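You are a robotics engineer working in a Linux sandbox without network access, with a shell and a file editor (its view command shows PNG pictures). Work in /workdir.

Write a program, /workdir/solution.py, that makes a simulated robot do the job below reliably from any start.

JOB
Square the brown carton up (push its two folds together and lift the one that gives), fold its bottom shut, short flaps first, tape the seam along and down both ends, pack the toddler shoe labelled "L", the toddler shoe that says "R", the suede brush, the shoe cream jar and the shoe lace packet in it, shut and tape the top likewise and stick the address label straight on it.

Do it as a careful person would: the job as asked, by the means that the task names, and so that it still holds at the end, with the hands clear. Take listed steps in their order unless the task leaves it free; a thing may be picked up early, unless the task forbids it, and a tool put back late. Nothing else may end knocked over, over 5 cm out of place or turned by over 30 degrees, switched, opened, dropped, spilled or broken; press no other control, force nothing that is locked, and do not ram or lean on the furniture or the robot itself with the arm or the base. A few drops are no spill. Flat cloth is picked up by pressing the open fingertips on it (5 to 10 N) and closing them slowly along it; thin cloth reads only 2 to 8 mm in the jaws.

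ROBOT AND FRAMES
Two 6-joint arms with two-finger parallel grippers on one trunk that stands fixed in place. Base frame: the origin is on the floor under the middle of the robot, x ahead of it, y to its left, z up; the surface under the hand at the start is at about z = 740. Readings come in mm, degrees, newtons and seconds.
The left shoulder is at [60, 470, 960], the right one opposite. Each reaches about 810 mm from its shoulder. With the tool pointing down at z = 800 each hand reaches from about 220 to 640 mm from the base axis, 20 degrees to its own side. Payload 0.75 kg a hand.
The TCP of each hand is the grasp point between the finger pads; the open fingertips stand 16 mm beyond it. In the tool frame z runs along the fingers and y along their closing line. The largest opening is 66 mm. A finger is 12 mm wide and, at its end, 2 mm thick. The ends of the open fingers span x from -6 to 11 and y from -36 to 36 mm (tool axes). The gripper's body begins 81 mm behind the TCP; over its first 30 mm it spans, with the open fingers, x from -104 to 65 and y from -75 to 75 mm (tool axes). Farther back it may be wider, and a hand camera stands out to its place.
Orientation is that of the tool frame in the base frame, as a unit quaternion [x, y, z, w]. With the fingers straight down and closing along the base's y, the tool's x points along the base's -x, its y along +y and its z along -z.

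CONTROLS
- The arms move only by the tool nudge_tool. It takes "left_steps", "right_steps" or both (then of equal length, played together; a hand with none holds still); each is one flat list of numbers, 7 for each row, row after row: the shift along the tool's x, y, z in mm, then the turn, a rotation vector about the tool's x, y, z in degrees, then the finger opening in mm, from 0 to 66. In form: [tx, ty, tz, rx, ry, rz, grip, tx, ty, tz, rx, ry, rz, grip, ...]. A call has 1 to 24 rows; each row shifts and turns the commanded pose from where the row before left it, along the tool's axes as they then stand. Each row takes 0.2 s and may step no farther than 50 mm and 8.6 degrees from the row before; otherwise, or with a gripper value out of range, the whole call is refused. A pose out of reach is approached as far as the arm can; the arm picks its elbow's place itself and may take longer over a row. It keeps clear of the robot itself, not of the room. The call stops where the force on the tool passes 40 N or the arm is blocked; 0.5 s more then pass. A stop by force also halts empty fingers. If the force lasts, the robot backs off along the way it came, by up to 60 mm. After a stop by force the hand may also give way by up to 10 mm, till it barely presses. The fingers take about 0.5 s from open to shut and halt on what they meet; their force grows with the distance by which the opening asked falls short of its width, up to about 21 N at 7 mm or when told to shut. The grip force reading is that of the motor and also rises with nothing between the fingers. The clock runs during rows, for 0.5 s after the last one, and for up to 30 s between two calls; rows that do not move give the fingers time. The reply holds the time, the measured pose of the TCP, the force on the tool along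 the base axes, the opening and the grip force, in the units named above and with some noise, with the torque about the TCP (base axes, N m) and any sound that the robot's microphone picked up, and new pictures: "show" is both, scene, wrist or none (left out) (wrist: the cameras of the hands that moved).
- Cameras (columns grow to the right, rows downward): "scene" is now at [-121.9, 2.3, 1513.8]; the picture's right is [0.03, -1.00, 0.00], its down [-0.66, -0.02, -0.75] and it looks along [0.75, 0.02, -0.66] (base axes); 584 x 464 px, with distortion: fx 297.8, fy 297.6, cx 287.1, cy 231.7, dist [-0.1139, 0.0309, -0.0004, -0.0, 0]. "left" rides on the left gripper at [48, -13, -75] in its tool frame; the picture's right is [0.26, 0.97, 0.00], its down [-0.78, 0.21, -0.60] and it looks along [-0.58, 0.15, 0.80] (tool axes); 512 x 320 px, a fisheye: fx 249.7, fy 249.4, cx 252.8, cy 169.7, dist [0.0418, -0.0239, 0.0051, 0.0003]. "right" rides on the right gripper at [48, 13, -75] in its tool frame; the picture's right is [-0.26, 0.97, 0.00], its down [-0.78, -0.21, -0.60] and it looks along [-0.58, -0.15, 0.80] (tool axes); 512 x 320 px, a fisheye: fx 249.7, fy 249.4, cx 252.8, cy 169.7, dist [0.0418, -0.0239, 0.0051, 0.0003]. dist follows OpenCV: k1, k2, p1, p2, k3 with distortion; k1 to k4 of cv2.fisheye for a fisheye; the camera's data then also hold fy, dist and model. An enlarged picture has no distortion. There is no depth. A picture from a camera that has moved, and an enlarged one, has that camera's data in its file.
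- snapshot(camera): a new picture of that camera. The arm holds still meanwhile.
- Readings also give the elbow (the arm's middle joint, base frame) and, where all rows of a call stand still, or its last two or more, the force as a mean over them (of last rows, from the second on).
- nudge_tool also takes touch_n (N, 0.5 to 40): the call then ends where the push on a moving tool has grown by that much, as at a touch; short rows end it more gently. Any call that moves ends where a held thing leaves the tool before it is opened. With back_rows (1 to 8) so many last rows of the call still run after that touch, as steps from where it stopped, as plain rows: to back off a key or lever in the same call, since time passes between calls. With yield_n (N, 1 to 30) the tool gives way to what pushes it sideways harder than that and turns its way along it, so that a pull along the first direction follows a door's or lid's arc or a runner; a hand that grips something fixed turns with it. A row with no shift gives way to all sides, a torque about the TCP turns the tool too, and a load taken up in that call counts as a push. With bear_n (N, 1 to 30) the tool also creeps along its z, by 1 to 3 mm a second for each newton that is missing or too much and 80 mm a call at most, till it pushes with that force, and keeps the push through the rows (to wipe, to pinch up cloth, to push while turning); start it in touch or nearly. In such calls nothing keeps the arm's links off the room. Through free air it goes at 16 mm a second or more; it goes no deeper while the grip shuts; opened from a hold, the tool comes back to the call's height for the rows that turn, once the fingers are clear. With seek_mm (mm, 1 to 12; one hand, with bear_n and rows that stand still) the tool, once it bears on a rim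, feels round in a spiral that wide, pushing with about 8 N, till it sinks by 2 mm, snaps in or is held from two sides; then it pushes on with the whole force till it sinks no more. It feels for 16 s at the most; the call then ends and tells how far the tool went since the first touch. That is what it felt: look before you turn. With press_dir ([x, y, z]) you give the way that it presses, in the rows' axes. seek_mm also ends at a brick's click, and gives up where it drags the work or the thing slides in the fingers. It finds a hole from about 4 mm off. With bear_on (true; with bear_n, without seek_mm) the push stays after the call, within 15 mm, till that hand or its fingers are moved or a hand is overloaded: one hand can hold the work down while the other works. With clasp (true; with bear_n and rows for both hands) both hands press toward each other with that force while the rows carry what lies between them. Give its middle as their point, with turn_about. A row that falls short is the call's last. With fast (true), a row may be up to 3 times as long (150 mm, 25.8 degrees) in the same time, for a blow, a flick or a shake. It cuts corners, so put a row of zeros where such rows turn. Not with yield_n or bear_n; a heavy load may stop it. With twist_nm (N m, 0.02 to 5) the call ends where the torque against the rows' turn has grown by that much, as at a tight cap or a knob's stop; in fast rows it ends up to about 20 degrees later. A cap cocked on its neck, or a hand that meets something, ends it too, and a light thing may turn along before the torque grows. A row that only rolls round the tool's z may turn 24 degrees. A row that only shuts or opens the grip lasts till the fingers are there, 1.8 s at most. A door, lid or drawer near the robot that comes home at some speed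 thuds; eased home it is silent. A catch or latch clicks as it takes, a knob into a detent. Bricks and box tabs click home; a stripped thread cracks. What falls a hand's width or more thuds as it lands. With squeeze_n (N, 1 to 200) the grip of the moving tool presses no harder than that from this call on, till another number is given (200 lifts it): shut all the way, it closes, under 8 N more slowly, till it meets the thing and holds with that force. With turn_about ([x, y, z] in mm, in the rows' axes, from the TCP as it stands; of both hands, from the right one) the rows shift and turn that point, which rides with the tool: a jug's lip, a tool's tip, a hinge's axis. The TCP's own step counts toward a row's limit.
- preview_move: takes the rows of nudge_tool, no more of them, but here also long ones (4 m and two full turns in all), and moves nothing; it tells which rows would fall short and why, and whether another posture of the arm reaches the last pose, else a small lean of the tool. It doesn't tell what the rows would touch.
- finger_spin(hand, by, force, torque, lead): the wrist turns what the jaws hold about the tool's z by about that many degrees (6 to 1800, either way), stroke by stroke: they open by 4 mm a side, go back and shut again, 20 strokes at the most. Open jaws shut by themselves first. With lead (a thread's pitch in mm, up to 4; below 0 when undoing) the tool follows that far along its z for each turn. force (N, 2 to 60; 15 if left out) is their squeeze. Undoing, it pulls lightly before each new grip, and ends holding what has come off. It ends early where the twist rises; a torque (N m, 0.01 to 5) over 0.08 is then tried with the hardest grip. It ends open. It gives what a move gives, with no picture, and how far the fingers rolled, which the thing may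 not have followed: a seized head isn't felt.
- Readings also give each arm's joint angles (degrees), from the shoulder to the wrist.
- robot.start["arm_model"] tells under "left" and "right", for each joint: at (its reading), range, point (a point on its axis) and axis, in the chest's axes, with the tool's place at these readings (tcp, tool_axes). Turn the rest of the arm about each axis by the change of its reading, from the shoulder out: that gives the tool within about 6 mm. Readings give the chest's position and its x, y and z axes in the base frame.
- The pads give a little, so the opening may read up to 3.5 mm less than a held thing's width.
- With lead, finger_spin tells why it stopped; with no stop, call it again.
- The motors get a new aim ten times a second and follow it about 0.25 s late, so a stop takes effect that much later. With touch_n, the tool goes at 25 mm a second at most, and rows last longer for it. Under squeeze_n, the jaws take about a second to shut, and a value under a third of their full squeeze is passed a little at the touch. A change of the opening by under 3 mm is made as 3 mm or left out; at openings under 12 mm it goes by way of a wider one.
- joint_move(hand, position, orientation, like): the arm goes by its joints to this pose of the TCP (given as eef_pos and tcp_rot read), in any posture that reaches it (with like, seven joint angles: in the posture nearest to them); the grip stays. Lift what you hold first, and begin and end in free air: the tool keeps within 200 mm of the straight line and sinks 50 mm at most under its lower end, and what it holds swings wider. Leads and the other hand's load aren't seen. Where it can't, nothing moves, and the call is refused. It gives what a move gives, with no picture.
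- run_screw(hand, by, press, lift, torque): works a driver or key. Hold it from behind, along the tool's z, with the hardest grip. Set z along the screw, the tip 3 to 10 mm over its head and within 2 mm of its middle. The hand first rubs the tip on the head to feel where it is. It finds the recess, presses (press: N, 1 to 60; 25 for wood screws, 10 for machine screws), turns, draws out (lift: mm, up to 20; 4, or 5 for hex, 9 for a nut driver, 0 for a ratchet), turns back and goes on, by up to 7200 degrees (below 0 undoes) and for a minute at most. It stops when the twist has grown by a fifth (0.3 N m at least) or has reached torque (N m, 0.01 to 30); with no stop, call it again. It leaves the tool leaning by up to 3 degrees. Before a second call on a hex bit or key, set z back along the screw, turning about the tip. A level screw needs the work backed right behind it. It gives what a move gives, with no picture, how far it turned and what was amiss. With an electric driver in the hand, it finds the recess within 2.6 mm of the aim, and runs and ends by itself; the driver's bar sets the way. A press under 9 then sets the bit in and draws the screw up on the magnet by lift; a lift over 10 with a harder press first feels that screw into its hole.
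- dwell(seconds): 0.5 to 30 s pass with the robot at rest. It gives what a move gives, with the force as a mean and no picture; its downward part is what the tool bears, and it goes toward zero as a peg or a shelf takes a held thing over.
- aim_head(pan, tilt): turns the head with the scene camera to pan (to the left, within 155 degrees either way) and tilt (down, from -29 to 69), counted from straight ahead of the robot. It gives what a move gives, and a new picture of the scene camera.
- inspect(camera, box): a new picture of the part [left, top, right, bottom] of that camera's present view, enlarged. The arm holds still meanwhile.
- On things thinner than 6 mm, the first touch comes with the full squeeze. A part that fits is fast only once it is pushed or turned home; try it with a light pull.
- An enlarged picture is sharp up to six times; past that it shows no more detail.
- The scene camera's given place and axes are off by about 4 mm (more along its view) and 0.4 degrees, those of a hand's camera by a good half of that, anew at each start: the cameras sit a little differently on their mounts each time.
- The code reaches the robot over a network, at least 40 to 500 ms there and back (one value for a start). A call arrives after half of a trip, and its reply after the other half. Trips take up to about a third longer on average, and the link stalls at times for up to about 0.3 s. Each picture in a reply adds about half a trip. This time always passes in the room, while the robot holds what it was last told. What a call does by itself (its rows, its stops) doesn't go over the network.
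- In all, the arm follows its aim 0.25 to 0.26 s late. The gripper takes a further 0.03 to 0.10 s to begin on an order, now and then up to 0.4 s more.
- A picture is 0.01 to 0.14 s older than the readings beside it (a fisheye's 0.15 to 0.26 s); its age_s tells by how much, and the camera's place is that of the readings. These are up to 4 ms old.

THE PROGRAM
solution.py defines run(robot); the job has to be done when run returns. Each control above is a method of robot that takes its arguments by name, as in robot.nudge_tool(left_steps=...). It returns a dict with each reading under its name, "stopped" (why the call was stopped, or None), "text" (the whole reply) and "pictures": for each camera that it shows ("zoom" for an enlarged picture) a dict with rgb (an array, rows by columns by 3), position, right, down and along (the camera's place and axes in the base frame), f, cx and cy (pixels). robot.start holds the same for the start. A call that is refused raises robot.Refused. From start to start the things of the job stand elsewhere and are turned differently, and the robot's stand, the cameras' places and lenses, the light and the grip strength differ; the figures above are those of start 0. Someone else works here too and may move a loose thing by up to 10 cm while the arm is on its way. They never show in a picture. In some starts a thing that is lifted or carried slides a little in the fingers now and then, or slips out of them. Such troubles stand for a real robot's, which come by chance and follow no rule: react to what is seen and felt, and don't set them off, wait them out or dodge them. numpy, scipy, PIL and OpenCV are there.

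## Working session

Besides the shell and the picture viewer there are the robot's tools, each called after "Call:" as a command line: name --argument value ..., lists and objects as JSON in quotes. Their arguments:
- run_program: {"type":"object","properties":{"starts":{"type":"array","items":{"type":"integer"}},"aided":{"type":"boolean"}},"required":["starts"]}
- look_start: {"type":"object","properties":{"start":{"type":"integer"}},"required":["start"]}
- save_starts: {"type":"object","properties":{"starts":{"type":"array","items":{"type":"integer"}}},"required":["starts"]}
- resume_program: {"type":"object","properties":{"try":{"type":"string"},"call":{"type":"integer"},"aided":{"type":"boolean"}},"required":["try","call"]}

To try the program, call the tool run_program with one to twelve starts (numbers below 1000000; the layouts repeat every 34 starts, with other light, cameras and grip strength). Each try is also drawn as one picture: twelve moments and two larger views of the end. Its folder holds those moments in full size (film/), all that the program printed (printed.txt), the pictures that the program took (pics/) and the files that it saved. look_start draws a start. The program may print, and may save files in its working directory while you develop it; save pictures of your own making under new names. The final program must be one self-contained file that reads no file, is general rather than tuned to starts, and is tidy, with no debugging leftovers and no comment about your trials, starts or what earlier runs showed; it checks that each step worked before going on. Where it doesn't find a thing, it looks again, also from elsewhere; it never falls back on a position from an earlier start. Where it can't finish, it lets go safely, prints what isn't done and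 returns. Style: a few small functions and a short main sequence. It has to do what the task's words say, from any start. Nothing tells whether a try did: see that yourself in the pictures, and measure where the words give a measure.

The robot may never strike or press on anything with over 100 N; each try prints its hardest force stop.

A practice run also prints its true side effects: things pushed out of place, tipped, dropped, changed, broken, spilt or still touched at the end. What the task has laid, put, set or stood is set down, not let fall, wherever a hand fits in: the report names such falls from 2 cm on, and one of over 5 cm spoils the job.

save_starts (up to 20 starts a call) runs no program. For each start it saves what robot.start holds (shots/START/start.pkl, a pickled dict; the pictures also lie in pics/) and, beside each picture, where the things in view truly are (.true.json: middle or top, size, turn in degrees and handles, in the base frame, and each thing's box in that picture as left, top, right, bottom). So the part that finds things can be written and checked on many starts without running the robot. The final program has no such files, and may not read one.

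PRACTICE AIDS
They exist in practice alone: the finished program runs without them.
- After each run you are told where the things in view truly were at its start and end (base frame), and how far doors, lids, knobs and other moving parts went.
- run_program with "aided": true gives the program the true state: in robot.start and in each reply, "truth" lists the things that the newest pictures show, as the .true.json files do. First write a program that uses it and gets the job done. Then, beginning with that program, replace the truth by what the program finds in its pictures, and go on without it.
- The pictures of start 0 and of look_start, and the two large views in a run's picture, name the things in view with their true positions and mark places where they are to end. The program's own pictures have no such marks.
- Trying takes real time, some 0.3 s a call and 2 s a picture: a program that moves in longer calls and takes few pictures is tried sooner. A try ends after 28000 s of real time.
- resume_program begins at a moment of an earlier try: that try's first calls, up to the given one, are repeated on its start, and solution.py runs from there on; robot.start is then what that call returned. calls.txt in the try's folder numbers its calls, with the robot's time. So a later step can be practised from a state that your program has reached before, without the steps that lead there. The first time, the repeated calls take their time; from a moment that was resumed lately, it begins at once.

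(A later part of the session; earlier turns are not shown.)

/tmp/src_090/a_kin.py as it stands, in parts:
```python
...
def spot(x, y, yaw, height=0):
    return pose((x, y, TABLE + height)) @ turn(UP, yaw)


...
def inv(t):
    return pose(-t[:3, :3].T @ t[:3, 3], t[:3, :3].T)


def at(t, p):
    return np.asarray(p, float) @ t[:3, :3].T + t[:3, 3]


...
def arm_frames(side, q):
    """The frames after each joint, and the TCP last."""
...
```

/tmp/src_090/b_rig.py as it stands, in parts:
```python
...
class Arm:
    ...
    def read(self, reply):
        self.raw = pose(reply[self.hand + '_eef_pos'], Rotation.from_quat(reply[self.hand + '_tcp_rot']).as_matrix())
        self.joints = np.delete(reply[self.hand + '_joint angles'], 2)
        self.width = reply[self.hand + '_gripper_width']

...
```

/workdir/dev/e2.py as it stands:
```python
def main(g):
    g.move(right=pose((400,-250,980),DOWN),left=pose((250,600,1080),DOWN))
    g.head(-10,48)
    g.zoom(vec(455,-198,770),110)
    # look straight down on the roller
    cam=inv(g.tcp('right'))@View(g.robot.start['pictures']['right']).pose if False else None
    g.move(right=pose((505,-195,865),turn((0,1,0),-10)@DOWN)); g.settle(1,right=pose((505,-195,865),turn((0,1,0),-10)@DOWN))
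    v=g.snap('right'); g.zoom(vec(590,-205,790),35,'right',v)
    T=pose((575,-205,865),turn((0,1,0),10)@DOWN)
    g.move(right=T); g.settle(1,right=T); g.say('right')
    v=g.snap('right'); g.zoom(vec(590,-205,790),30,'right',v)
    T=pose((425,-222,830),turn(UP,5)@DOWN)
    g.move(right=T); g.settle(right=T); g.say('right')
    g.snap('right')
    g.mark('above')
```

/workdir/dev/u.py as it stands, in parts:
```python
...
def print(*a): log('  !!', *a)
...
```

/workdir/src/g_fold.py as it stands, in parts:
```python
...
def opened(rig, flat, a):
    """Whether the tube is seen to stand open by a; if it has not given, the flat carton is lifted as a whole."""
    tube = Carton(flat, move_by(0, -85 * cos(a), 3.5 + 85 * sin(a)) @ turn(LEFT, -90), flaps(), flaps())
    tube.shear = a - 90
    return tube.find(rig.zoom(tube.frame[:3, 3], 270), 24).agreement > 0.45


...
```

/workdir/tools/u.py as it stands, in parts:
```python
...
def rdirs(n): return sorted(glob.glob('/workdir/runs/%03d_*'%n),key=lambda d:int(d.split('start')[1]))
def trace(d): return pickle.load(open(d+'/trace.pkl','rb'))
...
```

Call:
run_program --starts '[70,51,52,28,63,5]' --aided true

```text
start 70: the program ran to its end; ended at 169 s after 89 calls; force stops 0; side effects: none; picture: runs/091_start70/film.png
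truly, at the start (base frame, mm): brown carton middle [345.0, 90.0, 742.0], turned -76.0 degrees; toddler shoe middle [372.0, 405.0, 762.0], turned -15.0 degrees; brown carton inside top [302.0, 79.0, 828.0], turned -76.0 degrees; toddler shoe middle [340.0, 291.0, 762.0], turned -21.0 degrees; suede brush middle [561.0, 193.0, 754.0], turned 132.0 degrees; shoe cream jar middle [507.0, 426.0, 759.0], turned 123.0 degrees; shoe lace packet middle [598.0, 303.0, 751.0], turned 82.0 degrees; address label middle [431.0, -477.0, 815.0], turned -77.0 degrees; brown carton back bottom flap middle [294.0, -97.0, 752.0], turned to 0.0 degrees (shut 90.0, open 0.0); brown carton back wall middle [385.0, -76.0, 752.0], turned to 178.0 degrees (shut 90.0, open 0.0); brown carton front bottom flap middle [254.0, 68.0, 742.0], turned to 0.0 degrees (shut 90.0, open 0.0); brown carton left bottom flap middle [250.0, 103.0, 749.0], turned to 0.0 degrees (shut 90.0, open 0.0); brown carton left wall middle [337.0, 124.0, 749.0], turned to 2.0 degrees (shut 90.0, open 0.0); brown carton back top flap middle [476.0, -54.0, 752.0], turned to 0.0 degrees (shut 90.0, open 0.0); brown carton left top flap middle [425.0, 145.0, 749.0], turned to 0.0 degrees (shut 90.0, open 0.0); brown carton front top flap middle [437.0, 112.0, 742.0], turned to 0.0 degrees (shut 90.0, open 0.0)
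truly, at the end (base frame, mm): brown carton middle [406.0, 64.0, 742.0], turned -83.0 degrees; toddler shoe middle [372.0, 405.0, 762.0], turned -15.0 degrees; brown carton inside top [362.0, 58.0, 829.0], turned -83.0 degrees; toddler shoe middle [340.0, 291.0, 762.0], turned -21.0 degrees; suede brush middle [561.0, 193.0, 754.0], turned 132.0 degrees; shoe cream jar middle [507.0, 426.0, 759.0], turned 123.0 degrees; shoe lace packet middle [598.0, 303.0, 751.0], turned 82.0 degrees; address label middle [431.0, -477.0, 815.0], turned -77.0 degrees; brown carton right bottom flap middle [345.0, -38.0, 831.0], turned to 51.1 degrees (shut 90.0, open 0.0); brown carton left bottom flap middle [323.0, 137.0, 827.0], turned to 50.5 degrees (shut 90.0, open 0.0); brown carton left wall middle [392.0, 180.0, 829.0], turned to 86.5 degrees (shut 90.0, open 0.0); brown carton back bottom flap middle [315.0, 42.0, 917.0], turned to -0.9 degrees (shut 90.0, open 0.0); brown carton right wall middle [422.0, -62.0, 829.0], turned to 86.5 degrees (shut 90.0, open 0.0); brown carton back wall middle [408.0, 54.0, 915.0], turned to 93.5 degrees (shut 90.0, open 0.0); brown carton left top flap middle [481.0, 191.0, 828.0], turned to 0.0 degrees (shut 90.0, open 0.0); brown carton right top flap middle [512.0, -51.0, 828.0], turned to 0.0 degrees (shut 90.0, open 0.0)
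truly, parts that move: brown carton back bottom flap turns from 90 (shut) to 0 (open) degrees: 0 at the start, -0.9 to 0 on the way, -0.9 at the end; brown carton back wall turns from 90 (shut) to 0 (open) degrees: 178 at the start, 88.2 to 178 on the way, 93.5 at the end; brown carton front bottom flap turns from 90 (shut) to 0 (open) degrees: 0 at the start, 0 to 0.9 on the way, 0.8 at the end; brown carton left bottom flap turns from 90 (shut) to 0 (open) degrees: 0 at the start, 0 to 93.5 on the way, 50.5 at the end; brown carton left wall turns from 90 (shut) to 0 (open) degrees: 2 at the start, 2 to 91.8 on the way, 86.5 at the end; brown carton back top flap turns from 90 (shut) to 0 (open) degrees: 0 at the start, 0 to 0 on the way, 0 at the end; brown carton left top flap turns from 90 (shut) to 0 (open) degrees: 0 at the start, 0 to 0 on the way, 0 at the end; brown carton front top flap turns from 90 (shut) to 0 (open) degrees: 0 at the start, 0 to 0 on the way, 0 at the end

start 51: the program ran to its end; ended at 135 s after 79 calls; force stops 0; side effects: none; picture: runs/091_start51/film.png
truly, at the start (base frame, mm): toddler shoe middle [472.0, 487.0, 762.0], turned -13.0 degrees; brown carton inside top [442.0, 161.0, 828.0], turned -83.0 degrees; toddler shoe middle [789.0, 498.0, 762.0], turned -165.0 degrees; suede brush middle [712.0, 224.0, 754.0], turned -114.0 degrees; shoe cream jar middle [647.0, 489.0, 759.0], turned 27.0 degrees; shoe lace packet middle [510.0, 348.0, 751.0], turned -4.0 degrees; address label middle [565.0, -377.0, 815.0], turned -82.0 degrees; brown carton back bottom flap middle [415.0, -13.0, 752.0], turned to 0.0 degrees (shut 90.0, open 0.0); brown carton front bottom flap middle [393.0, 155.0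, 742.0], turned to 0.0 degrees (shut 90.0, open 0.0); brown carton back wall middle [508.0, -1.0, 752.0], turned to 178.0 degrees (shut 90.0, open 0.0); brown carton left bottom flap middle [393.0, 191.0, 749.0], turned to 0.0 degrees (shut 90.0, open 0.0); brown carton left wall middle [482.0, 202.0, 749.0], turned to 2.0 degrees (shut 90.0, open 0.0); brown carton back top flap middle [601.0, 10.0, 752.0], turned to 0.0 degrees (shut 90.0, open 0.0); brown carton front top flap middle [580.0, 179.0, 742.0], turned to 0.0 degrees (shut 90.0, open 0.0); brown carton left top flap middle [571.0, 213.0, 749.0], turned to 0.0 degrees (shut 90.0, open 0.0); red tape gun middle [587.0, -212.0, 769.0], turned -2.0 degrees
truly, at the end (base frame, mm): brown carton middle [492.0, 182.0, 742.0], turned -85.0 degrees; toddler shoe middle [472.0, 487.0, 762.0], turned -13.0 degrees; brown carton inside top [448.0, 177.0, 829.0], turned -85.0 degrees; toddler shoe middle [789.0, 498.0, 762.0], turned -165.0 degrees; suede brush middle [712.0, 224.0, 754.0], turned -114.0 degrees; shoe cream jar middle [647.0, 489.0, 759.0], turned 27.0 degrees; shoe lace packet middle [510.0, 348.0, 751.0], turned -4.0 degrees; address label middle [565.0, -377.0, 815.0], turned -82.0 degrees; brown carton left bottom flap middle [409.0, 259.0, 827.0], turned to 48.9 degrees (shut 90.0, open 0.0); brown carton left wall middle [481.0, 298.0, 829.0], turned to 86.5 degrees (shut 90.0, open 0.0); brown carton right bottom flap middle [427.0, 81.0, 831.0], turned to 50.1 degrees (shut 90.0, open 0.0); brown carton back bottom flap middle [400.0, 163.0, 916.0], turned to -0.7 degrees (shut 90.0, open 0.0); brown carton right wall middle [504.0, 55.0, 829.0], turned to 86.5 degrees (shut 90.0, open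 0.0); brown carton back wall middle [493.0, 171.0, 915.0], turned to 93.5 degrees (shut 90.0, open 0.0); brown carton left top flap middle [571.0, 306.0, 828.0], turned to 0.0 degrees (shut 90.0, open 0.0); brown carton back top flap middle [587.0, 180.0, 915.0], turned to 0.0 degrees (shut 90.0, open 0.0)
truly, parts that move: brown carton back bottom flap turns from 90 (shut) to 0 (open) degrees: 0 at the start, -0.7 to 0 on the way, -0.7 at the end; brown carton front bottom flap turns from 90 (shut) to 0 (open) degrees: 0 at the start, 0 to 0.2 on the way, 0.2 at the end; brown carton back wall turns from 90 (shut) to 0 (open) degrees: 178 at the start, 88.8 to 178 on the way, 93.5 at the end; brown carton left bottom flap turns from 90 (shut) to 0 (open) degrees: 0 at the start, 0 to 91 on the way, 48.9 at the end; brown carton left wall turns from 90 (shut) to 0 (open) degrees: 2 at the start, 2 to 91.2 on the way, 86.5 at the end; brown carton back top flap turns from 90 (shut) to 0 (open) degrees: 0 at the start, 0 to 0 on the way, 0 at the end; brown carton front top flap turns from 90 (shut) to 0 (open) degrees: 0 at the start, 0 to 0 on the way, 0 at the end; brown carton left top flap turns from 90 (shut) to 0 (open) degrees: 0 at the start, 0 to 0 on the way, 0 at the end

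start 52: the program ran to its end; ended at 140 s after 79 calls; force stops 0; side effects: none; picture: runs/091_start52/film.png
truly, at the start (base frame, mm): toddler shoe middle [316.0, 316.0, 762.0], turned 21.0 degrees; brown carton inside top [400.0, 16.0, 828.0], turned -101.0 degrees; toddler shoe middle [344.0, 214.0, 762.0], turned -2.0 degrees; suede brush middle [655.0, 150.0, 754.0], turned 149.0 degrees; shoe cream jar middle [483.0, 209.0, 759.0], turned -144.0 degrees; shoe lace packet middle [584.0, 358.0, 751.0], turned 87.0 degrees; address label middle [444.0, -560.0, 815.0], turned -98.0 degrees; brown carton left bottom flap middle [362.0, 59.0, 749.0], turned to 0.0 degrees (shut 90.0, open 0.0); brown carton left wall middle [450.0, 41.0, 749.0], turned to 2.0 degrees (shut 90.0, open 0.0); brown carton front bottom flap middle [351.0, 25.0, 742.0], turned to 0.0 degrees (shut 90.0, open 0.0); brown carton back bottom flap middle [318.0, -141.0, 752.0], turned to 0.0 degrees (shut 90.0, open 0.0); brown carton left top flap middle [538.0, 24.0, 749.0], turned to 0.0 degrees (shut 90.0, open 0.0); brown carton back wall middle [410.0, -160.0, 752.0], turned to 178.0 degrees (shut 90.0, open 0.0); brown carton front top flap middle [535.0, -12.0, 742.0], turned to 0.0 degrees (shut 90.0, open 0.0); brown carton back top flap middle [502.0, -178.0, 752.0], turned to 0.0 degrees (shut 90.0, open 0.0)
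truly, at the end (base frame, mm): brown carton middle [452.0, 21.0, 742.0], turned -102.0 degrees; toddler shoe middle [316.0, 316.0, 762.0], turned 21.0 degrees; brown carton inside top [408.0, 30.0, 829.0], turned -102.0 degrees; toddler shoe middle [344.0, 214.0, 762.0], turned -2.0 degrees; suede brush middle [655.0, 150.0, 754.0], turned 149.0 degrees; shoe cream jar middle [483.0, 209.0, 759.0], turned -144.0 degrees; shoe lace packet middle [584.0, 358.0, 751.0], turned 87.0 degrees; brown carton right bottom flap middle [359.0, -56.0, 831.0], turned to 49.8 degrees (shut 90.0, open 0.0); brown carton left bottom flap middle [397.0, 118.0, 827.0], turned to 50.2 degrees (shut 90.0, open 0.0); brown carton left wall middle [477.0, 135.0, 829.0], turned to 86.5 degrees (shut 90.0, open 0.0); brown carton back bottom flap middle [359.0, 30.0, 916.0], turned to -0.7 degrees (shut 90.0, open 0.0); brown carton right wall middle [425.0, -103.0, 829.0], turned to 86.5 degrees (shut 90.0, open 0.0); brown carton back wall middle [450.0, 11.0, 915.0], turned to 93.5 degrees (shut 90.0, open 0.0); brown carton left top flap middle [564.0, 116.0, 828.0], turned to 0.0 degrees (shut 90.0, open 0.0); brown carton right top flap middle [513.0, -122.0, 828.0], turned to -0.0 degrees (shut 90.0, open 0.0); brown carton back top flap middle [542.0, -9.0, 915.0], turned to 0.1 degrees (shut 90.0, open 0.0)
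truly, parts that move: brown carton left bottom flap turns from 90 (shut) to 0 (open) degrees: 0 at the start, 0 to 93.5 on the way, 50.2 at the end; brown carton left wall turns from 90 (shut) to 0 (open) degrees: 2 at the start, 2 to 96.7 on the way, 86.5 at the end; brown carton front bottom flap turns from 90 (shut) to 0 (open) degrees: 0 at the start, 0 to 1.1 on the way, 0.9 at the end; brown carton back bottom flap turns from 90 (shut) to 0 (open) degrees: 0 at the start, -0.7 to 0.1 on the way, -0.7 at the end; brown carton left top flap turns from 90 (shut) to 0 (open) degrees: 0 at the start, 0 to 0 on the way, 0 at the end; brown carton back wall turns from 90 (shut) to 0 (open) degrees: 178 at the start, 83.3 to 178 on the way, 93.5 at the end; brown carton front top flap turns from 90 (shut) to 0 (open) degrees: 0 at the start, 0 to 0 on the way, 0 at the end; brown carton back top flap turns from 90 (shut) to 0 (open) degrees: 0 at the start, 0 to 0.1 on the way, 0.1 at the end

start 28: the program ran to its end; ended at 187 s after 114 calls; force stops 0; side effects: none; picture: runs/091_start28/film.png
truly, at the start (base frame, mm): toddler shoe middle [440.0, 502.0, 762.0], turned -11.0 degrees; brown carton inside top [427.0, 228.0, 828.0], turned -98.0 degrees; toddler shoe middle [339.0, 399.0, 762.0], turned 8.0 degrees; suede brush middle [439.0, 605.0, 754.0], turned 167.0 degrees; shoe cream jar middle [321.0, 572.0, 759.0], turned -20.0 degrees; shoe lace packet middle [555.0, 435.0, 751.0], turned 75.0 degrees; address label middle [524.0, -363.0, 815.0], turned -122.0 degrees; brown carton back bottom flap middle [355.0, 66.0, 752.0], turned to 0.0 degrees (shut 90.0, open 0.0); brown carton back wall middle [448.0, 53.0, 752.0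], turned to 178.0 degrees (shut 90.0, open 0.0); brown carton left bottom flap middle [386.0, 268.0, 749.0], turned to 0.0 degrees (shut 90.0, open 0.0); brown carton front bottom flap middle [378.0, 234.0, 742.0], turned to 0.0 degrees (shut 90.0, open 0.0); brown carton left wall middle [476.0, 256.0, 749.0], turned to 2.0 degrees (shut 90.0, open 0.0); brown carton back top flap middle [541.0, 40.0, 752.0], turned to 0.0 degrees (shut 90.0, open 0.0); red tape gun middle [474.0, -173.0, 769.0], turned -8.0 degrees; brown carton left top flap middle [565.0, 244.0, 749.0], turned to 0.0 degrees (shut 90.0, open 0.0); brown carton front top flap middle [564.0, 209.0, 742.0], turned to 0.0 degrees (shut 90.0, open 0.0)
truly, at the end (base frame, mm): brown carton middle [479.0, 202.0, 744.0], turned -110.0 degrees; toddler shoe middle [440.0, 502.0, 762.0], turned -11.0 degrees; brown carton inside top [439.0, 217.0, 832.0], turned -110.0 degrees; toddler shoe middle [339.0, 399.0, 762.0], turned 8.0 degrees; suede brush middle [439.0, 605.0, 754.0], turned 167.0 degrees; shoe cream jar middle [321.0, 572.0, 759.0], turned -20.0 degrees; shoe lace packet middle [555.0, 435.0, 751.0], turned 75.0 degrees; address label middle [524.0, -363.0, 815.0], turned -122.0 degrees; brown carton left bottom flap middle [429.0, 312.0, 827.0], turned to 26.1 degrees (shut 90.0, open 0.0); brown carton back bottom flap middle [383.0, 200.0, 917.0], turned to -1.2 degrees (shut 90.0, open 0.0); brown carton left wall middle [516.0, 300.0, 829.0], turned to 78.2 degrees (shut 90.0, open 0.0); brown carton back wall middle [471.0, 169.0, 914.0], turned to 101.8 degrees (shut 90.0, open 0.0); label feeder middle [546.0, -376.0, 777.0], turned -122.0 degrees; brown carton front bottom flap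 middle [391.0, 234.0, 743.0], turned to -3.4 degrees (shut 90.0, open 0.0)
truly, parts that move: brown carton back bottom flap turns from 90 (shut) to 0 (open) degrees: 0 at the start, -6.3 to 0.1 on the way, -1.2 at the end; brown carton back wall turns from 90 (shut) to 0 (open) degrees: 178 at the start, 82.1 to 178 on the way, 101.8 at the end; brown carton left bottom flap turns from 90 (shut) to 0 (open) degrees: 0 at the start, 0 to 50.9 on the way, 26.1 at the end; brown carton front bottom flap turns from 90 (shut) to 0 (open) degrees: 0 at the start, -3.4 to 0.1 on the way, -3.4 at the end; brown carton left wall turns from 90 (shut) to 0 (open) degrees: 2 at the start, 2 to 97.4 on the way, 78.2 at the end; brown carton back top flap turns from 90 (shut) to 0 (open) degrees: 0 at the start, 0 to 0.1 on the way, 0.1 at the end; brown carton left top flap turns from 90 (shut) to 0 (open) degrees: 0 at the start, 0 to 0 on the way, 0 at the end; brown carton front top flap turns from 90 (shut) to 0 (open) degrees: 0 at the start, 0 to 0 on the way, -0 at the end

start 63: the program ran to its end; ended at 173 s after 104 calls; force stops 0; side effects: none; picture: runs/091_start63/film.png
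truly, at the start (base frame, mm): toddler shoe middle [348.0, 482.0, 762.0], turned -11.0 degrees; brown carton inside top [380.0, 196.0, 828.0], turned -85.0 degrees; toddler shoe middle [586.0, 264.0, 762.0], turned 94.0 degrees; suede brush middle [485.0, 428.0, 754.0], turned 140.0 degrees; shoe cream jar middle [406.0, 583.0, 759.0], turned 140.0 degrees; shoe lace packet middle [600.0, 451.0, 751.0], turned 154.0 degrees; address label middle [394.0, -378.0, 815.0], turned -116.0 degrees; brown carton back bottom flap middle [347.0, 23.0, 752.0], turned to 0.0 degrees (shut 90.0, open 0.0); brown carton back wall middle [440.0, 31.0, 752.0], turned to 178.0 degrees (shut 90.0, open 0.0); brown carton front bottom flap middle [331.0, 192.0, 742.0], turned to 0.0 degrees (shut 90.0, open 0.0); brown carton left bottom flap middle [332.0, 227.0, 749.0], turned to 0.0 degrees (shut 90.0, open 0.0); brown carton back top flap middle [534.0, 40.0, 752.0], turned to 0.0 degrees (shut 90.0, open 0.0); red tape gun middle [456.0, -154.0, 769.0], turned -1.0 degrees; brown carton left wall middle [421.0, 235.0, 749.0], turned to 2.0 degrees (shut 90.0, open 0.0); brown carton left top flap middle [511.0, 244.0, 749.0], turned to 0.0 degrees (shut 90.0, open 0.0)
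truly, at the end (base frame, mm): brown carton middle [430.0, 227.0, 742.0], turned -100.0 degrees; toddler shoe middle [348.0, 482.0, 762.0], turned -11.0 degrees; brown carton inside top [386.0, 234.0, 829.0], turned -100.0 degrees; suede brush middle [485.0, 428.0, 754.0], turned 140.0 degrees; shoe cream jar middle [406.0, 583.0, 759.0], turned 140.0 degrees; shoe lace packet middle [600.0, 451.0, 751.0], turned 154.0 degrees; address label middle [394.0, -378.0, 815.0], turned -116.0 degrees; brown carton left bottom flap middle [366.0, 328.0, 827.0], turned to 39.2 degrees (shut 90.0, open 0.0); brown carton right bottom flap middle [340.0, 145.0, 831.0], turned to 48.1 degrees (shut 90.0, open 0.0); brown carton left wall middle [450.0, 341.0, 829.0], turned to 85.7 degrees (shut 90.0, open 0.0); brown carton back bottom flap middle [336.0, 230.0, 917.0], turned to -1.5 degrees (shut 90.0, open 0.0); brown carton right wall middle [409.0, 101.0, 829.0], turned to 85.7 degrees (shut 90.0, open 0.0); brown carton back wall middle [429.0, 215.0, 915.0], turned to 94.3 degrees (shut 90.0, open 0.0); brown carton left top flap middle [539.0, 326.0, 828.0], turned to 0.1 degrees (shut 90.0, open 0.0); brown carton right top flap middle [497.0, 85.0, 828.0], turned to 0.1 degrees (shut 90.0, open 0.0); brown carton back top flap middle [521.0, 199.0, 915.0], turned to 0.2 degrees (shut 90.0, open 0.0)
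truly, parts that move: brown carton back bottom flap turns from 90 (shut) to 0 (open) degrees: 0 at the start, -1.5 to 0.2 on the way, -1.5 at the end; brown carton back wall turns from 90 (shut) to 0 (open) degrees: 178 at the start, 84.7 to 178 on the way, 94.3 at the end; brown carton front bottom flap turns from 90 (shut) to 0 (open) degrees: 0 at the start, 0 to 0.9 on the way, 0.9 at the end; brown carton left bottom flap turns from 90 (shut) to 0 (open) degrees: 0 at the start, 0 to 74.6 on the way, 39.2 at the end; brown carton back top flap turns from 90 (shut) to 0 (open) degrees: 0 at the start, 0 to 0.2 on the way, 0.2 at the end; brown carton left wall turns from 90 (shut) to 0 (open) degrees: 2 at the start, 2 to 95.3 on the way, 85.7 at the end; brown carton left top flap turns from 90 (shut) to 0 (open) degrees: 0 at the start, 0 to 0.1 on the way, 0.1 at the end; brown carton front top flap turns from 90 (shut) to 0 (open) degrees: 0 at the start, 0 to 0 on the way, 0 at the end

start 5: the program ran to its end; ended at 134 s after 79 calls; force stops 0; side effects: none; picture: runs/091_start5/film.png
truly, at the start (base frame, mm): toddler shoe middle [371.0, 485.0, 762.0], turned 0.0 degrees; brown carton inside top [396.0, 200.0, 828.0], turned -90.0 degrees; toddler shoe middle [508.0, 403.0, 762.0], turned 88.0 degrees; suede brush middle [619.0, 366.0, 754.0], turned -153.0 degrees; shoe cream jar middle [494.0, 570.0, 759.0], turned 88.0 degrees; shoe lace packet middle [649.0, 442.0, 751.0], turned -176.0 degrees; address label middle [511.0, -350.0, 815.0], turned -90.0 degrees; brown carton back bottom flap middle [347.0, 30.0, 752.0], turned to 0.0 degrees (shut 90.0, open 0.0); brown carton back wall middle [441.0, 30.0, 752.0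], turned to 178.0 degrees (shut 90.0, open 0.0); brown carton front bottom flap middle [347.0, 200.0, 742.0], turned to 0.0 degrees (shut 90.0, open 0.0); brown carton left bottom flap middle [351.0, 235.0, 749.0], turned to 0.0 degrees (shut 90.0, open 0.0); brown carton back top flap middle [535.0, 30.0, 752.0], turned to 0.0 degrees (shut 90.0, open 0.0); brown carton left wall middle [441.0, 235.0, 749.0], turned to 2.0 degrees (shut 90.0, open 0.0); red tape gun middle [455.0, -198.0, 769.0], turned 5.0 degrees; brown carton left top flap middle [531.0, 235.0, 749.0], turned to 0.0 degrees (shut 90.0, open 0.0)
truly, at the end (base frame, mm): brown carton middle [455.0, 214.0, 742.0], turned -94.0 degrees; toddler shoe middle [371.0, 485.0, 762.0], turned 0.0 degrees; brown carton inside top [411.0, 217.0, 829.0], turned -94.0 degrees; toddler shoe middle [508.0, 403.0, 762.0], turned 88.0 degrees; shoe cream jar middle [494.0, 570.0, 759.0], turned 88.0 degrees; shoe lace packet middle [649.0, 442.0, 751.0], turned -176.0 degrees; brown carton right bottom flap middle [373.0, 125.0, 831.0], turned to 49.1 degrees (shut 90.0, open 0.0); brown carton left bottom flap middle [385.0, 306.0, 827.0], turned to 44.6 degrees (shut 90.0, open 0.0); brown carton left wall middle [464.0, 330.0, 829.0], turned to 86.2 degrees (shut 90.0, open 0.0); brown carton right wall middle [445.0, 87.0, 829.0], turned to 86.2 degrees (shut 90.0, open 0.0); brown carton back bottom flap middle [361.0, 210.0, 917.0], turned to -1.0 degrees (shut 90.0, open 0.0); brown carton back wall middle [455.0, 203.0, 915.0], turned to 93.8 degrees (shut 90.0, open 0.0); brown carton left top flap middle [554.0, 323.0, 828.0], turned to 0.0 degrees (shut 90.0, open 0.0); brown carton right top flap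 middle [535.0, 80.0, 828.0], turned to -0.0 degrees (shut 90.0, open 0.0); brown carton back top flap middle [548.0, 195.0, 915.0], turned to 0.0 degrees (shut 90.0, open 0.0); brown carton front bottom flap middle [361.0, 221.0, 742.0], turned to -0.6 degrees (shut 90.0, open 0.0)
truly, parts that move: brown carton back bottom flap turns from 90 (shut) to 0 (open) degrees: 0 at the start, -1 to 0 on the way, -1 at the end; brown carton back wall turns from 90 (shut) to 0 (open) degrees: 178 at the start, 88.7 to 178 on the way, 93.8 at the end; brown carton front bottom flap turns from 90 (shut) to 0 (open) degrees: 0 at the start, -0.6 to 0.1 on the way, -0.6 at the end; brown carton left bottom flap turns from 90 (shut) to 0 (open) degrees: 0 at the start, 0 to 83.6 on the way, 44.6 at the end; brown carton back top flap turns from 90 (shut) to 0 (open) degrees: 0 at the start, 0 to 0 on the way, 0 at the end; brown carton left wall turns from 90 (shut) to 0 (open) degrees: 2 at the start, 2 to 91.3 on the way, 86.2 at the end; brown carton left top flap turns from 90 (shut) to 0 (open) degrees: 0 at the start, 0 to 0 on the way, 0 at the end; brown carton front top flap turns from 90 (shut) to 0 (open) degrees: 0 at the start, 0 to 0 on the way, 0 at the end
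```

```bash
cd /workdir && for d in runs/091_*; do echo $d; grep "  X\|FAIL\|!!\|STOP\|T far\|>" $d/log.txt | sed 's/  */ /g; s/\[ /[/g' | cut -c1-200; done
```

```text
runs/091_start28
 > slide_flat (472 221 -8) (430 191 0)
 X 0 true [2.0] open 0.42 sh -65 moved 5 plank 0.94
 !! Trouble while trying to square the carton up: the folds do not give
 > slide_flat (444 210 -1) (430 190 0)
 X 1 true [29.1] open 0.88 sh -61 moved 1 plank 0.43
 !! Trouble while trying to start one short flap: the short flap has sprung open
 !! Trouble while trying to start one short flap: the carton is not to be seen as it should be
 !! Trouble while trying to start one short flap: the carton is not to be seen as it should be
 !! Trouble while trying to start one short flap: the carton is not to be seen as it should be
 !! Trouble while trying to start one short flap: the carton is not to be seen as it should be
runs/091_start5
 X 0 true [29.2] open 0.96 sh -61 moved 2 plank 0.43
 T far Kb=-1 Kw=94 Lb=45 Lw=86 Rb=49 Rw=86 [455, 214, 742] y-94 t0 inside[411, 217, 829] y-94 tNone
runs/091_start51
 X 0 true [28.7] open 0.93 sh -62 moved 3 plank 0.51
 T far Kb=-1 Kw=94 Lb=49 Lw=86 Rb=50 Rw=86 [492, 182, 742] y-85 t0 inside[448, 177, 829] y-85 tNone
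runs/091_start52
 X 0 true [28.4] open 0.90 sh -61 moved 0 plank 0.47
 T far Kb=-1 Kw=94 Lb=50 Lw=86 Rb=50 Rw=86 [452, 21, 742] y-102 t0 inside[408, 30, 829] y-102 tNone
runs/091_start63
 > slide_flat (426 202 5) (400 212 0)
 X 0 true [2.0] open 0.50 sh -68 moved 7 plank 0.86
 !! Trouble while trying to square the carton up: the folds do not give
 X 1 true [28.5] open 0.79 sh -63 moved 2 plank 0.42
 T far Kb=-2 Kw=94 Lb=39 Lw=86 Rb=48 Rw=86 [430, 227, 742] y-100 t0 inside[386, 234, 829] y-100 tNone
runs/091_start70
 > slide_flat (344 89 14) (400 49 5)
 X 0 true [28.5] open 0.90 sh -62 moved 3 plank 0.43
 T far Kb=-1 Kw=94 Lb=50 Lw=86 Rb=51 Rw=86 [406, 64, 742] y-83 t0 inside[362, 58, 829] y-83 tNone
```

```bash
cd /workdir && sed -i 's/24).agreement > 0.45/24).agreement > 0.62/' src/g_fold.py && cat > /tmp/fl.py <<'E'
exec(open('/workdir/tools/u.py').read())
for r in map(int,sys.argv[1:]):
  for d in rdirs(r):
    try: T=trace(d)
    except Exception: continue
    def st(es):
        o={}
        for e in es:
            for t in (e['r'].get('truth',[]) if e['pics'] else []):
                if t['name'].startswith('brown carton'): o.setdefault(t['name'][13:],t)
        return o
    i=[k for k,e in enumerate(T) if e['at'][-2:]==['fold_lying','move']]
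    j=[k for k,e in enumerate(T) if e['at'][-2:]==['lift_fold','move']]
    if not i or not j: continue
    j=max(k for k in j if k<i[0])-1
    a,b=st(T[j:i[0]][::-1]),st(T[i[2]:i[2]+4])
    if '' not in a or '' not in b: continue
    e=T[i[0]]; q=np.delete(e['r']['right_joint angles'],2); off=(arm_frames(-1,q)[-1]-arm_frames(-1,e['q']['right'])[-1])[:3,3]
    W=spot(*a['']['centre'][:2],a['']['yaw']+90); tcp=e['tcp']['right'] if 'tcp' in e else [x for x in T[:i[0]] if 'tcp' in x][-1]['tcp']['right']
    print(d[-11:].ljust(11),'at',a['']['centre'][:2],'turn %3d'%(b['']['yaw']-a['']['yaw']),'flap',b.get('left bottom flap',{}).get('now'),'F',np.round(e['r']['right_contact_force']).astype(int),'q3 %d'%q[2],'tips',at(inv(W)@tcp,(0,30,16)).round().astype(int),at(inv(W)@tcp,(0,-30,16)).round().astype(int))
E
python3 /tmp/fl.py 78 79 80 81 82 83 88 91 2>&1 | sed 's/\.0//g; s/  */ /g; s/\[ /[/g'
```

```text
079_start12 at [444, 103] turn -4 flap 52.5 F [4 2 28] q3 81 tips [-15 -68 204] [-8 -121 177]
/082_start0 at [464, 101] turn -9 flap 40.2 F [-5 -8 19] q3 77 tips [-20 -70 203] [-14 -124 176]
/082_start6 at [390, 24] turn -1 flap 50.2 F [3 2 33] q3 108 tips [-17 -62 203] [-9 -115 176]
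082_start12 at [442, 84] turn -2 flap 51.1 F [4 4 28] q3 85 tips [-13 -66 204] [-6 -119 177]
082_start17 at [490, 171] turn -4 flap 46.5 F [1 -1 24] q3 42 tips [-20 -70 202] [-14 -123 176]
083_start40 at [389, 21] turn -2 flap 50.8 F [3 2 30] q3 109 tips [-17 -61 202] [-10 -114 175]
083_start44 at [443, 2] turn -2 flap 50.3 F [5 3 31] q3 104 tips [-14 -66 203] [-6 -119 176]
083_start51 at [489, 169] turn -2 flap 50.6 F [2 0 24] q3 43 tips [-18 -69 203] [-12 -122 176]
083_start52 at [445, 15] turn -11 flap 34.3 F [5 4 20] q3 100 tips [-12 -62 205] [-5 -115 178]
083_start61 at [416, 139] turn -3 flap 49.8 F [5 2 28] q3 71 tips [-18 -71 204] [-11 -125 177]
083_start70 at [399, 60] turn -2 flap 50.7 F [3 2 30] q3 98 tips [-19 -67 203] [-12 -120 176]
083_start99 at [429, 107] turn -2 flap 50.3 F [2 2 28] q3 82 tips [-14 -69 204] [-6 -122 177]
088_start28 at [416, 209] turn -4 flap 48.8 F [-3 -10 9] q3 47 tips [-14 -70 180] [-10 -124 154]
088_start52 at [409, 39] turn -1 flap 50.2 F [-2 -5 12] q3 94 tips [-14 -73 180] [-8 -127 154]
088_start63 at [405, 214] turn -3 flap 49.5 F [-5 -9 9] q3 51 tips [-16 -67 180] [-11 -121 154]
/091_start5 at [445, 208] turn -6 flap 44.8 F [1 0 23] q3 45 tips [-20 -68 203] [-13 -122 176]
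091_start28 at [433, 201] turn -19 flap 26.3 F [-4 -10 16] q3 40 tips [-14 -71 204] [-9 -125 177]
091_start51 at [486, 176] turn -3 flap 49 F [4 4 23] q3 35 tips [-16 -66 202] [-10 -119 176]
091_start52 at [446, 20] turn -2 flap 50.4 F [-5 -6 22] q3 98 tips [-14 -68 204] [-8 -121 177]
091_start63 at [409, 229] turn -11 flap 39.3 F [-5 -12 16] q3 42 tips [-14 -66 204] [-10 -119 177]
091_start70 at [400, 61] turn -2 flap 50.7 F [2 3 29] q3 97 tips [-22 -65 204] [-15 -118 176]
```

```bash
cd /workdir && sed -n '/== square/,$p' runs/091_start28/log.txt | cut -c1-190 | head -30; python3 tools/tv.py 91 28 78 96 | cut -c1-250; cat tools/sh.py | head -20
```

```text
== square call 86 t 144.1 real 135 cpu 16
  !f ['true_up', 'look_at_carton'] a 0.72 (435 207 0) moved 14 err [ 2.7 14.  -0.6] [0 0 0 0] sh -5.1
   f ['true_up', 'look_at_carton'] a 0.90 (434 206 1) moved 1 err [ 1.6 -0.4 -0.4] [0 0 0 0] sh 4.1
  !f ['true_up', 'look_at_carton'] a 0.75 (435 205 0) moved 1 err [ 2.6 11.4 -0.6] [0 0 0 0] sh -5.0
  !f ['confirm_flaps', 'confirm'] a 0.39 (426 206 -15) moved 8 err [-51.6   3.4   2.7] [0 0 0 0] sh 5.9
  !f ['confirm_flaps', 'confirm'] a 0.38 (432 205 -15) moved 3 err [-45.8   3.5   2.5] [ 0 42  0  0] sh 6.1
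  !! Trouble while trying to start one short flap: the short flap has sprung open
  !f ['_run_code', 'look_at_carton'] a 0.32 (434 204 -15) moved 1 err [-42.9   4.5   3.4] [0 0 0 0] sh 5.8
  !! Trouble while trying to start one short flap: the carton is not to be seen as it should be
  !f ['_run_code', 'look_at_carton'] a 0.31 (440 202 -13) moved 5 err [-35.9   5.1   4.5] [0 0 0 0] sh 5.6
  !! Trouble while trying to start one short flap: the carton is not to be seen as it should be
  !f ['_run_code', 'look_at_carton'] a 0.32 (434 204 -15) moved 1 err [-42.9   4.7   3.4] [0 0 0 0] sh 5.7
  !! Trouble while trying to start one short flap: the carton is not to be seen as it should be
  !f ['_run_code', 'look_at_carton'] a 0.33 (438 203 -15) moved 3 err [-38.6   4.5   3. ] [0 0 0 0] sh 6.0
  !! Trouble while trying to start one short flap: the carton is not to be seen as it should be
GAVE UP near
== end call 114 t 186.8 real 188 cpu 24
78 nudge _fold/lift_fold/settle |l [423 329 769] off [-2 1 -3] F [0 1 2] q3 117 q5 37 |r [421 -89 778] off [-1 -1 -3] F [2 1 0] q3 84 q5 44   
79 nudge up/lift_fold/lift_fold |l [423 329 751] off [-1 1 4] F [-11 6 18] q3 117 q5 35 |r [421 -89 760] off [0 0 3] F [1 2 6] q3 84 q5 42   
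80 nudge up/lift_fold/lift_fold |l [423 329 755] off [1 3 1] F [-2 4 0] q3 117 q5 35 |r [421 -54 774] off [3 -5 -1] F [-8 -12 2] q3 75 q5 47   
81 nudge up/lift_fold/lift_fold |l [422 324 756] off [3 6 1] F [3 6 -3] q3 116 q5 35 |r [415 -36 854] off [6 -8 -1] F [8 2 -2] q3 85 q5 37   
82 inspe fold/opened/dev_f/zoom Lw=29 [434, 203, 742] y-91 t0  
83 nudge fold/opened/dev_f/snap Lw=29 [434, 203, 742] y-91 t0  
84 nudge up/lift_fold/lift_fold |l [422 334 783] off [-1 2 -2] F [-1 1 2] q3 118 q5 49 |r [412 99 931] off [5 -2 12] F [-5 -13 6] q3 48 q5 49   
85 nudge up/lift_fold/lift_fold |r [410 91 898] off [6 7 45] F [3 2 25] q3 49 q5 48   
86 nudge up/lift_fold/lift_fold |l [423 405 901] off [1 -1 -1] F [-1 -1 -6] q3 114 q5 67   
87 inspe k_at_carton/dev_f/zoom Lw=90 [433, 201, 742] y-89 t0  
88 nudge art_near_short/true_up |r [409 106 898] off [7 5 45] F [-3 -6 18] q3 41 q5 53   
89 inspe k_at_carton/dev_f/zoom Lw=94 [433, 201, 742] y-89 t0  
90 nudge art_near_short/true_up |r [410 94 898] off [6 2 45] F [7 10 14] q3 49 q5 49   
91 inspe k_at_carton/dev_f/zoom Lw=89 [433, 201, 742] y-89 t0  
92 nudge art_near_short/true_up |r [409 108 898] off [6 4 44] F [-6 -12 16] q3 40 q5 53   
93 joint rt/fold_lying/go/swing |l [322 401 896] off [0 0 0] F [8 2 -5] q3 141 q5 71   
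94 nudge _near_short/fold_lying |l [322 361 846] off [0 1 0] F [2 1 4] q3 145 q5 63   
95 nudge _near_short/fold_lying |l [389 277 808] off [-2 -2 0] F [-9 6 8] q3 144 q5 73   
96 nudge _near_short/fold_lying   
"""sh.py run start n1 n2 ...: tiles the pictures of those calls (or all with a tag)"""
exec(open('/workdir/tools/u.py').read())
d=rdir(int(sys.argv[1]),sys.argv[2]); want=sys.argv[3:]; I=[]
for e,c,f in shots(d):
    if str(e['n']) in want or e.get('tag') in want:
        im=np.array(Image.open(f).convert('RGB')); k=min(1,520/im.shape[1]); im=cv2.resize(im,None,fx=k,fy=k,interpolation=cv2.INTER_AREA)
        I.append(text(im,f"{e['n']} {e.get('tag')}"))
save(tile(I,min(3,len(I)))); print(len(I))
```

```bash
cd /workdir && cat tools/ds.py | head -40; python3 tools/sh.py 91 28 87 89 98 99 102 105
```

```text
"""tagged zooms with their truth"""
exec(open('/workdir/tools/u.py').read())
def view_of(e,cam,f):
    v=load(f); hm,arms=e['rig']
    if cam in SIDE:
        a=object.__new__(Arm); a.side=SIDE[cam]; a.zero,a.shift,a.mount,j,w=arms[cam]
        v.pose=a.error(j)@v.pose@a.mount; hide_fingers(v,a.side,w); return v
    v.pose=v.pose@hm
    for h,(z,s,m,j,w) in arms.items():
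        for frame,half in arm_boxes(SIDE[h],j+z,w): v.hide(at(frame,shell(-half-4,half+4,999)))
    return v
def tagged(runs,tags):
    for r in runs:
        for d in rdirs(r):
            if not os.path.exists(d+'/trace.pkl'): continue
            for e,c,f in shots(d):
                if e.get('tag') in tags and 'rig' in e: yield os.path.basename(d).replace('start',''),e,view_of(e,c,f)
def carton_truth(e):
    T={t['name'][13:]:t for t in e['r'].get('truth',[]) if t['name'].startswith('brown carton')}
    return T
EXPECT={'held':(flaps(),flaps()),'left short':(flaps(near=50),flaps()),'held2':(flaps(near=50),flaps()),'both shorts':(flaps(near=50,far=50),flaps()),'stood':(flaps(near=50,far=50),flaps()),
 'sunk':(flaps(near=68,far=75),None),'right long':(flaps(48,88,0,86),None),'shut':(SHUT,None),'taped':(SHUT,None),'flipped':(flaps(),SHUT),'packing':(flaps(),SHUT),'packed':(flaps(),SHUT),'labelled':(SHUT,SHUT)}
def true_state(e):
    """(level place, attitude, shear, upper, lower) or None"""
    T=carton_truth(e); g=e['guess']; tag=e['tag']
    if '' not in T: return None
    a=(T.get('left wall') or T.get('right wall') or {}).get('now') or 180-T.get('back wall',{}).get('now',92.3)
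    now=lambda n:T.get(n+' flap',{}).get('now',np.nan); t=T['']
    if tag in ('held','left short','held2','both shorts'):
        return spot(*t['centre'][:2],t['yaw']+90),LYING,a-90,flaps(now('front bottom'),now('left bottom'),now('back bottom'),now('right bottom')),flaps()
    h=g[2,3]-TABLE; yaw=yaw_of(g)+wrap(t['yaw']+90-yaw_of(g),180); W=spot(*t['centre'][:2],yaw)@move_by(86.7)
    if h>100: return W,move_by(z=h),a-90,flaps(now('front bottom'),now('left bottom'),now('back bottom'),now('right bottom')),flaps()
    return W,move_by(z=h),90-a,flaps(now('front top'),now('right top'),now('back top'),now('left top')),SHUT
4
```

View /workdir/v/a.png

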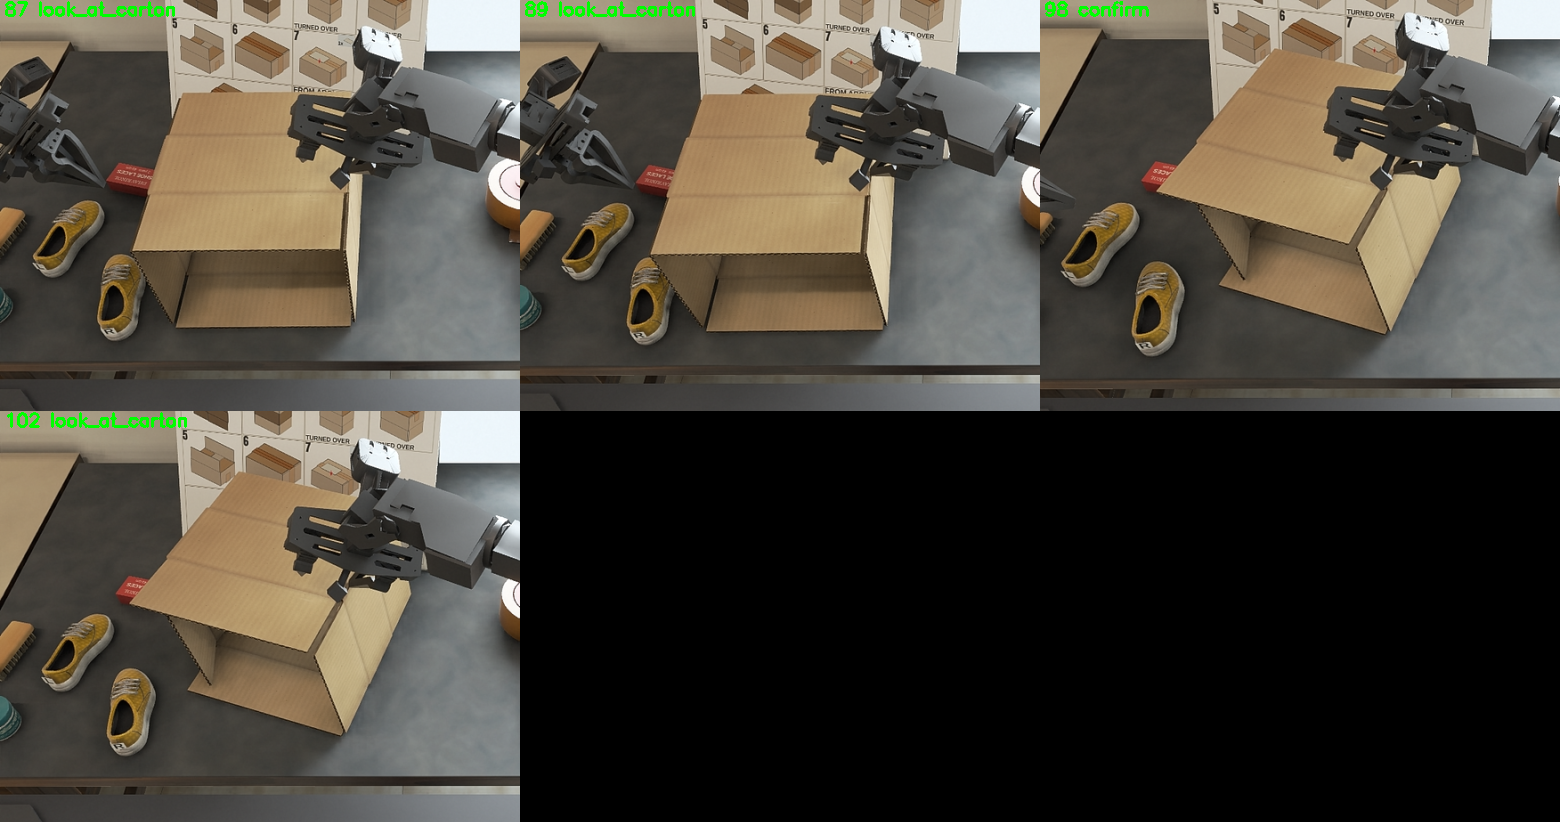

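```bash
cd /workdir && cat > /tmp/fl2.py <<'E'
exec(open('/workdir/tools/u.py').read())
for r in map(int,sys.argv[1:]):
  for d in rdirs(r):
    try: T=trace(d)
    except Exception: continue
    s=''; 
    for e in T:
        if e['at'][-2:]==['true_up','move']: s+=' m'
        if e['at'][-2:]==['fold_lying','move'] and not s.endswith('F'): s+=' F'
        if e.get('step') in('near','far') and e['pics']:
            t={t['name'][13:]:t for t in e['r'].get('truth',[]) if t['name'].startswith('brown carton')}
            w=[x['now'] if 'back' not in n else 180-x['now'] for n,x in t.items() if n.endswith('wall')]
            s+=' %s/%s'%(round(w[0]-90) if w else '?', int(t['']['yaw']+90) if '' in t else '?')
    if s: print(d[-11:],s)
E
python3 /tmp/fl2.py 79 82 83 88 91
```

```text
079_start12  5/0 F 0/-4 -2/-4 m 1/-4 F 2/-1
/082_start0  -2/-7 m -1/-7 F 1/-16 -1/-16 F 0/-16
/082_start6  1/-1 F 0/-2 -1/-2 m 1/-2 F 2/-1
082_start12  1/1 F 1/-1 0/-1 F 0/0
082_start17  -1/8 F -2/4 -3/4 m 2/4 m 0/4 F -3/7
083_start40  1/-1 F 0/-3 -1/-3 m 1/-3 F 2/-2
083_start44  1/0 F 0/-2 -1/-2 F -1/-1
083_start51  -1/8 F -2/6 -3/6 m 1/6 F -3/10
083_start52  -1/-11 m 0/-11 m 3/-11 m F 1/-22 -1/-22 F 0/-22
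083_start61  -1/17 F -2/14 -3/14 m 1/14 F -3/22
083_start70  0/7 F -1/5 -2/5 m 2/5 m 0/5 F -1/6
083_start99  0/-4 F 0/-6 -2/-6 m 2/-6 m 0/-6 m F 2/-4
088_start28  -4/6 m 0/6 F 1/2 0/2 F 0/2
088_start52  -4/14 m -1/14 F -1/13 -1/13 F -1/13
088_start63  -2/-1 m 0/-1 F 0/-4 -2/-4 m 0/-4 F 1/-4
/091_start5  -1/1 F -2/-5 -3/-5 m 1/-5 m 1/-5 F 0/-5
091_start28  0/1 m 4/1 m -1/1 m F 8/-18 8/-18 8/-18 8/-18 8/-18
091_start51  -2/8 m 0/8 F 1/5 0/5 F 0/5
091_start52  -1/-10 m 0/-10 F 1/-12 0/-12 F 1/-12
091_start63  -2/1 m 0/1 F 2/-10 0/-10 F 0/-10
091_start70  1/8 F 0/6 -2/6 m 1/6 F 2/7
```

```bash
cd /workdir && cat tools/e2.py | head -30; grep -n "zoom(" src/*.py | cut -c1-170
```

```text
exec(open('/workdir/tools/w.py').read().split("def fake_rig")[0])
fp=lambda t:'(%d %d %d)'%(t[0,3],t[1,3],round(yaw_of(t)))
I=[]
for st in map(int,sys.argv[1:]):
    F,G,A,T=layout(st); rig=object.__new__(Rig); rig.blocks={}; rig.places={}
    for k,p in T.items(): note(rig,k.replace('shoe2','other shoe'),p)
    note(rig,'gun',G); note(rig,'label',A); rig.leaflet=spot(min(790,max(620,F[0,3]+300)),F[1,3]-85,0)
    rig.blocks['leaflet'] = [box(rig.leaflet @ turn(LEFT, 26), (0, -225, -60), (150, 225, 320))]
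    W=choose_work_place(rig,ON_FLAPS,(375,-10),lambda w:shutting_eases(rig,w)); low=choose_work_place(rig,UPRIGHT,W[:2,3],lambda w:turning_eases(rig,W,w))
    print(st,fp(F),{k:fp(p) for k,p in rig.places.items()},'W',fp(W),[int(e) for e in shutting_eases(rig,W)],'low',fp(low),[int(e) for e in turning_eases(rig,W,low)])
    im=np.full((650,450,3),255,np.uint8); P=lambda p:np.c_[450-(p[:,1]+250)/2,650-(p[:,0]-100)/1.2/1.66].astype(np.int32)
    im=np.full((420,520,3),255,np.uint8); P=lambda p:np.c_[(650-p[:,1])/2.5,(1000-p[:,0])/2.5].astype(np.int32)
    for b in sum(rig.blocks.values(),[STAND,flat_box(F),box(low,(-88,-123,0),(88,123,1))]): cv2.polylines(im,[cv2.convexHull(P(corners([b])))],True,(0,0,0))
    cv2.circle(im,tuple(P(shoulder(1)[None])[0].tolist()),int(590/2.5),(255,0,0)); I.append(text(im,st))
save(tile(I,min(3,len(I))))
src/b_rig.py:215:    def zoom(self, centre, half):
src/d_cal.py:113:    shots = [(None, None, rig.zoom(at(flat, (0, -85, 10)), 240))]
src/f_track.py:52:    take_stock(rig, rig.zoom(vec(np.mean(window[:2]), np.mean(window[2:]), TABLE + 30), 300), names, window)
src/f_track.py:86:    carton = rig.carton.find(rig.zoom(rig.carton.frame[:3, 3], 270), reach)
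src/f_track.py:93:    now = rig.carton.find(rig.zoom(rig.carton.frame[:3, 3], 270), 120)
src/f_track.py:101:    view = rig.zoom(expected.frame[:3, 3], 250)
src/g_fold.py:49:    return tube.find(rig.zoom(tube.frame[:3, 3], 270), 24).agreement > 0.62
src/h_tape.py:195:    view = rig.zoom(lid[:3, 3], 170)
src/i_pack.py:203:    view = rig.zoom(goal[:3, 3], 150)
src/i_pack.py:234:    view, (x, y) = rig.zoom(goal[:3, 3], 150), goal[:2, 3]
```

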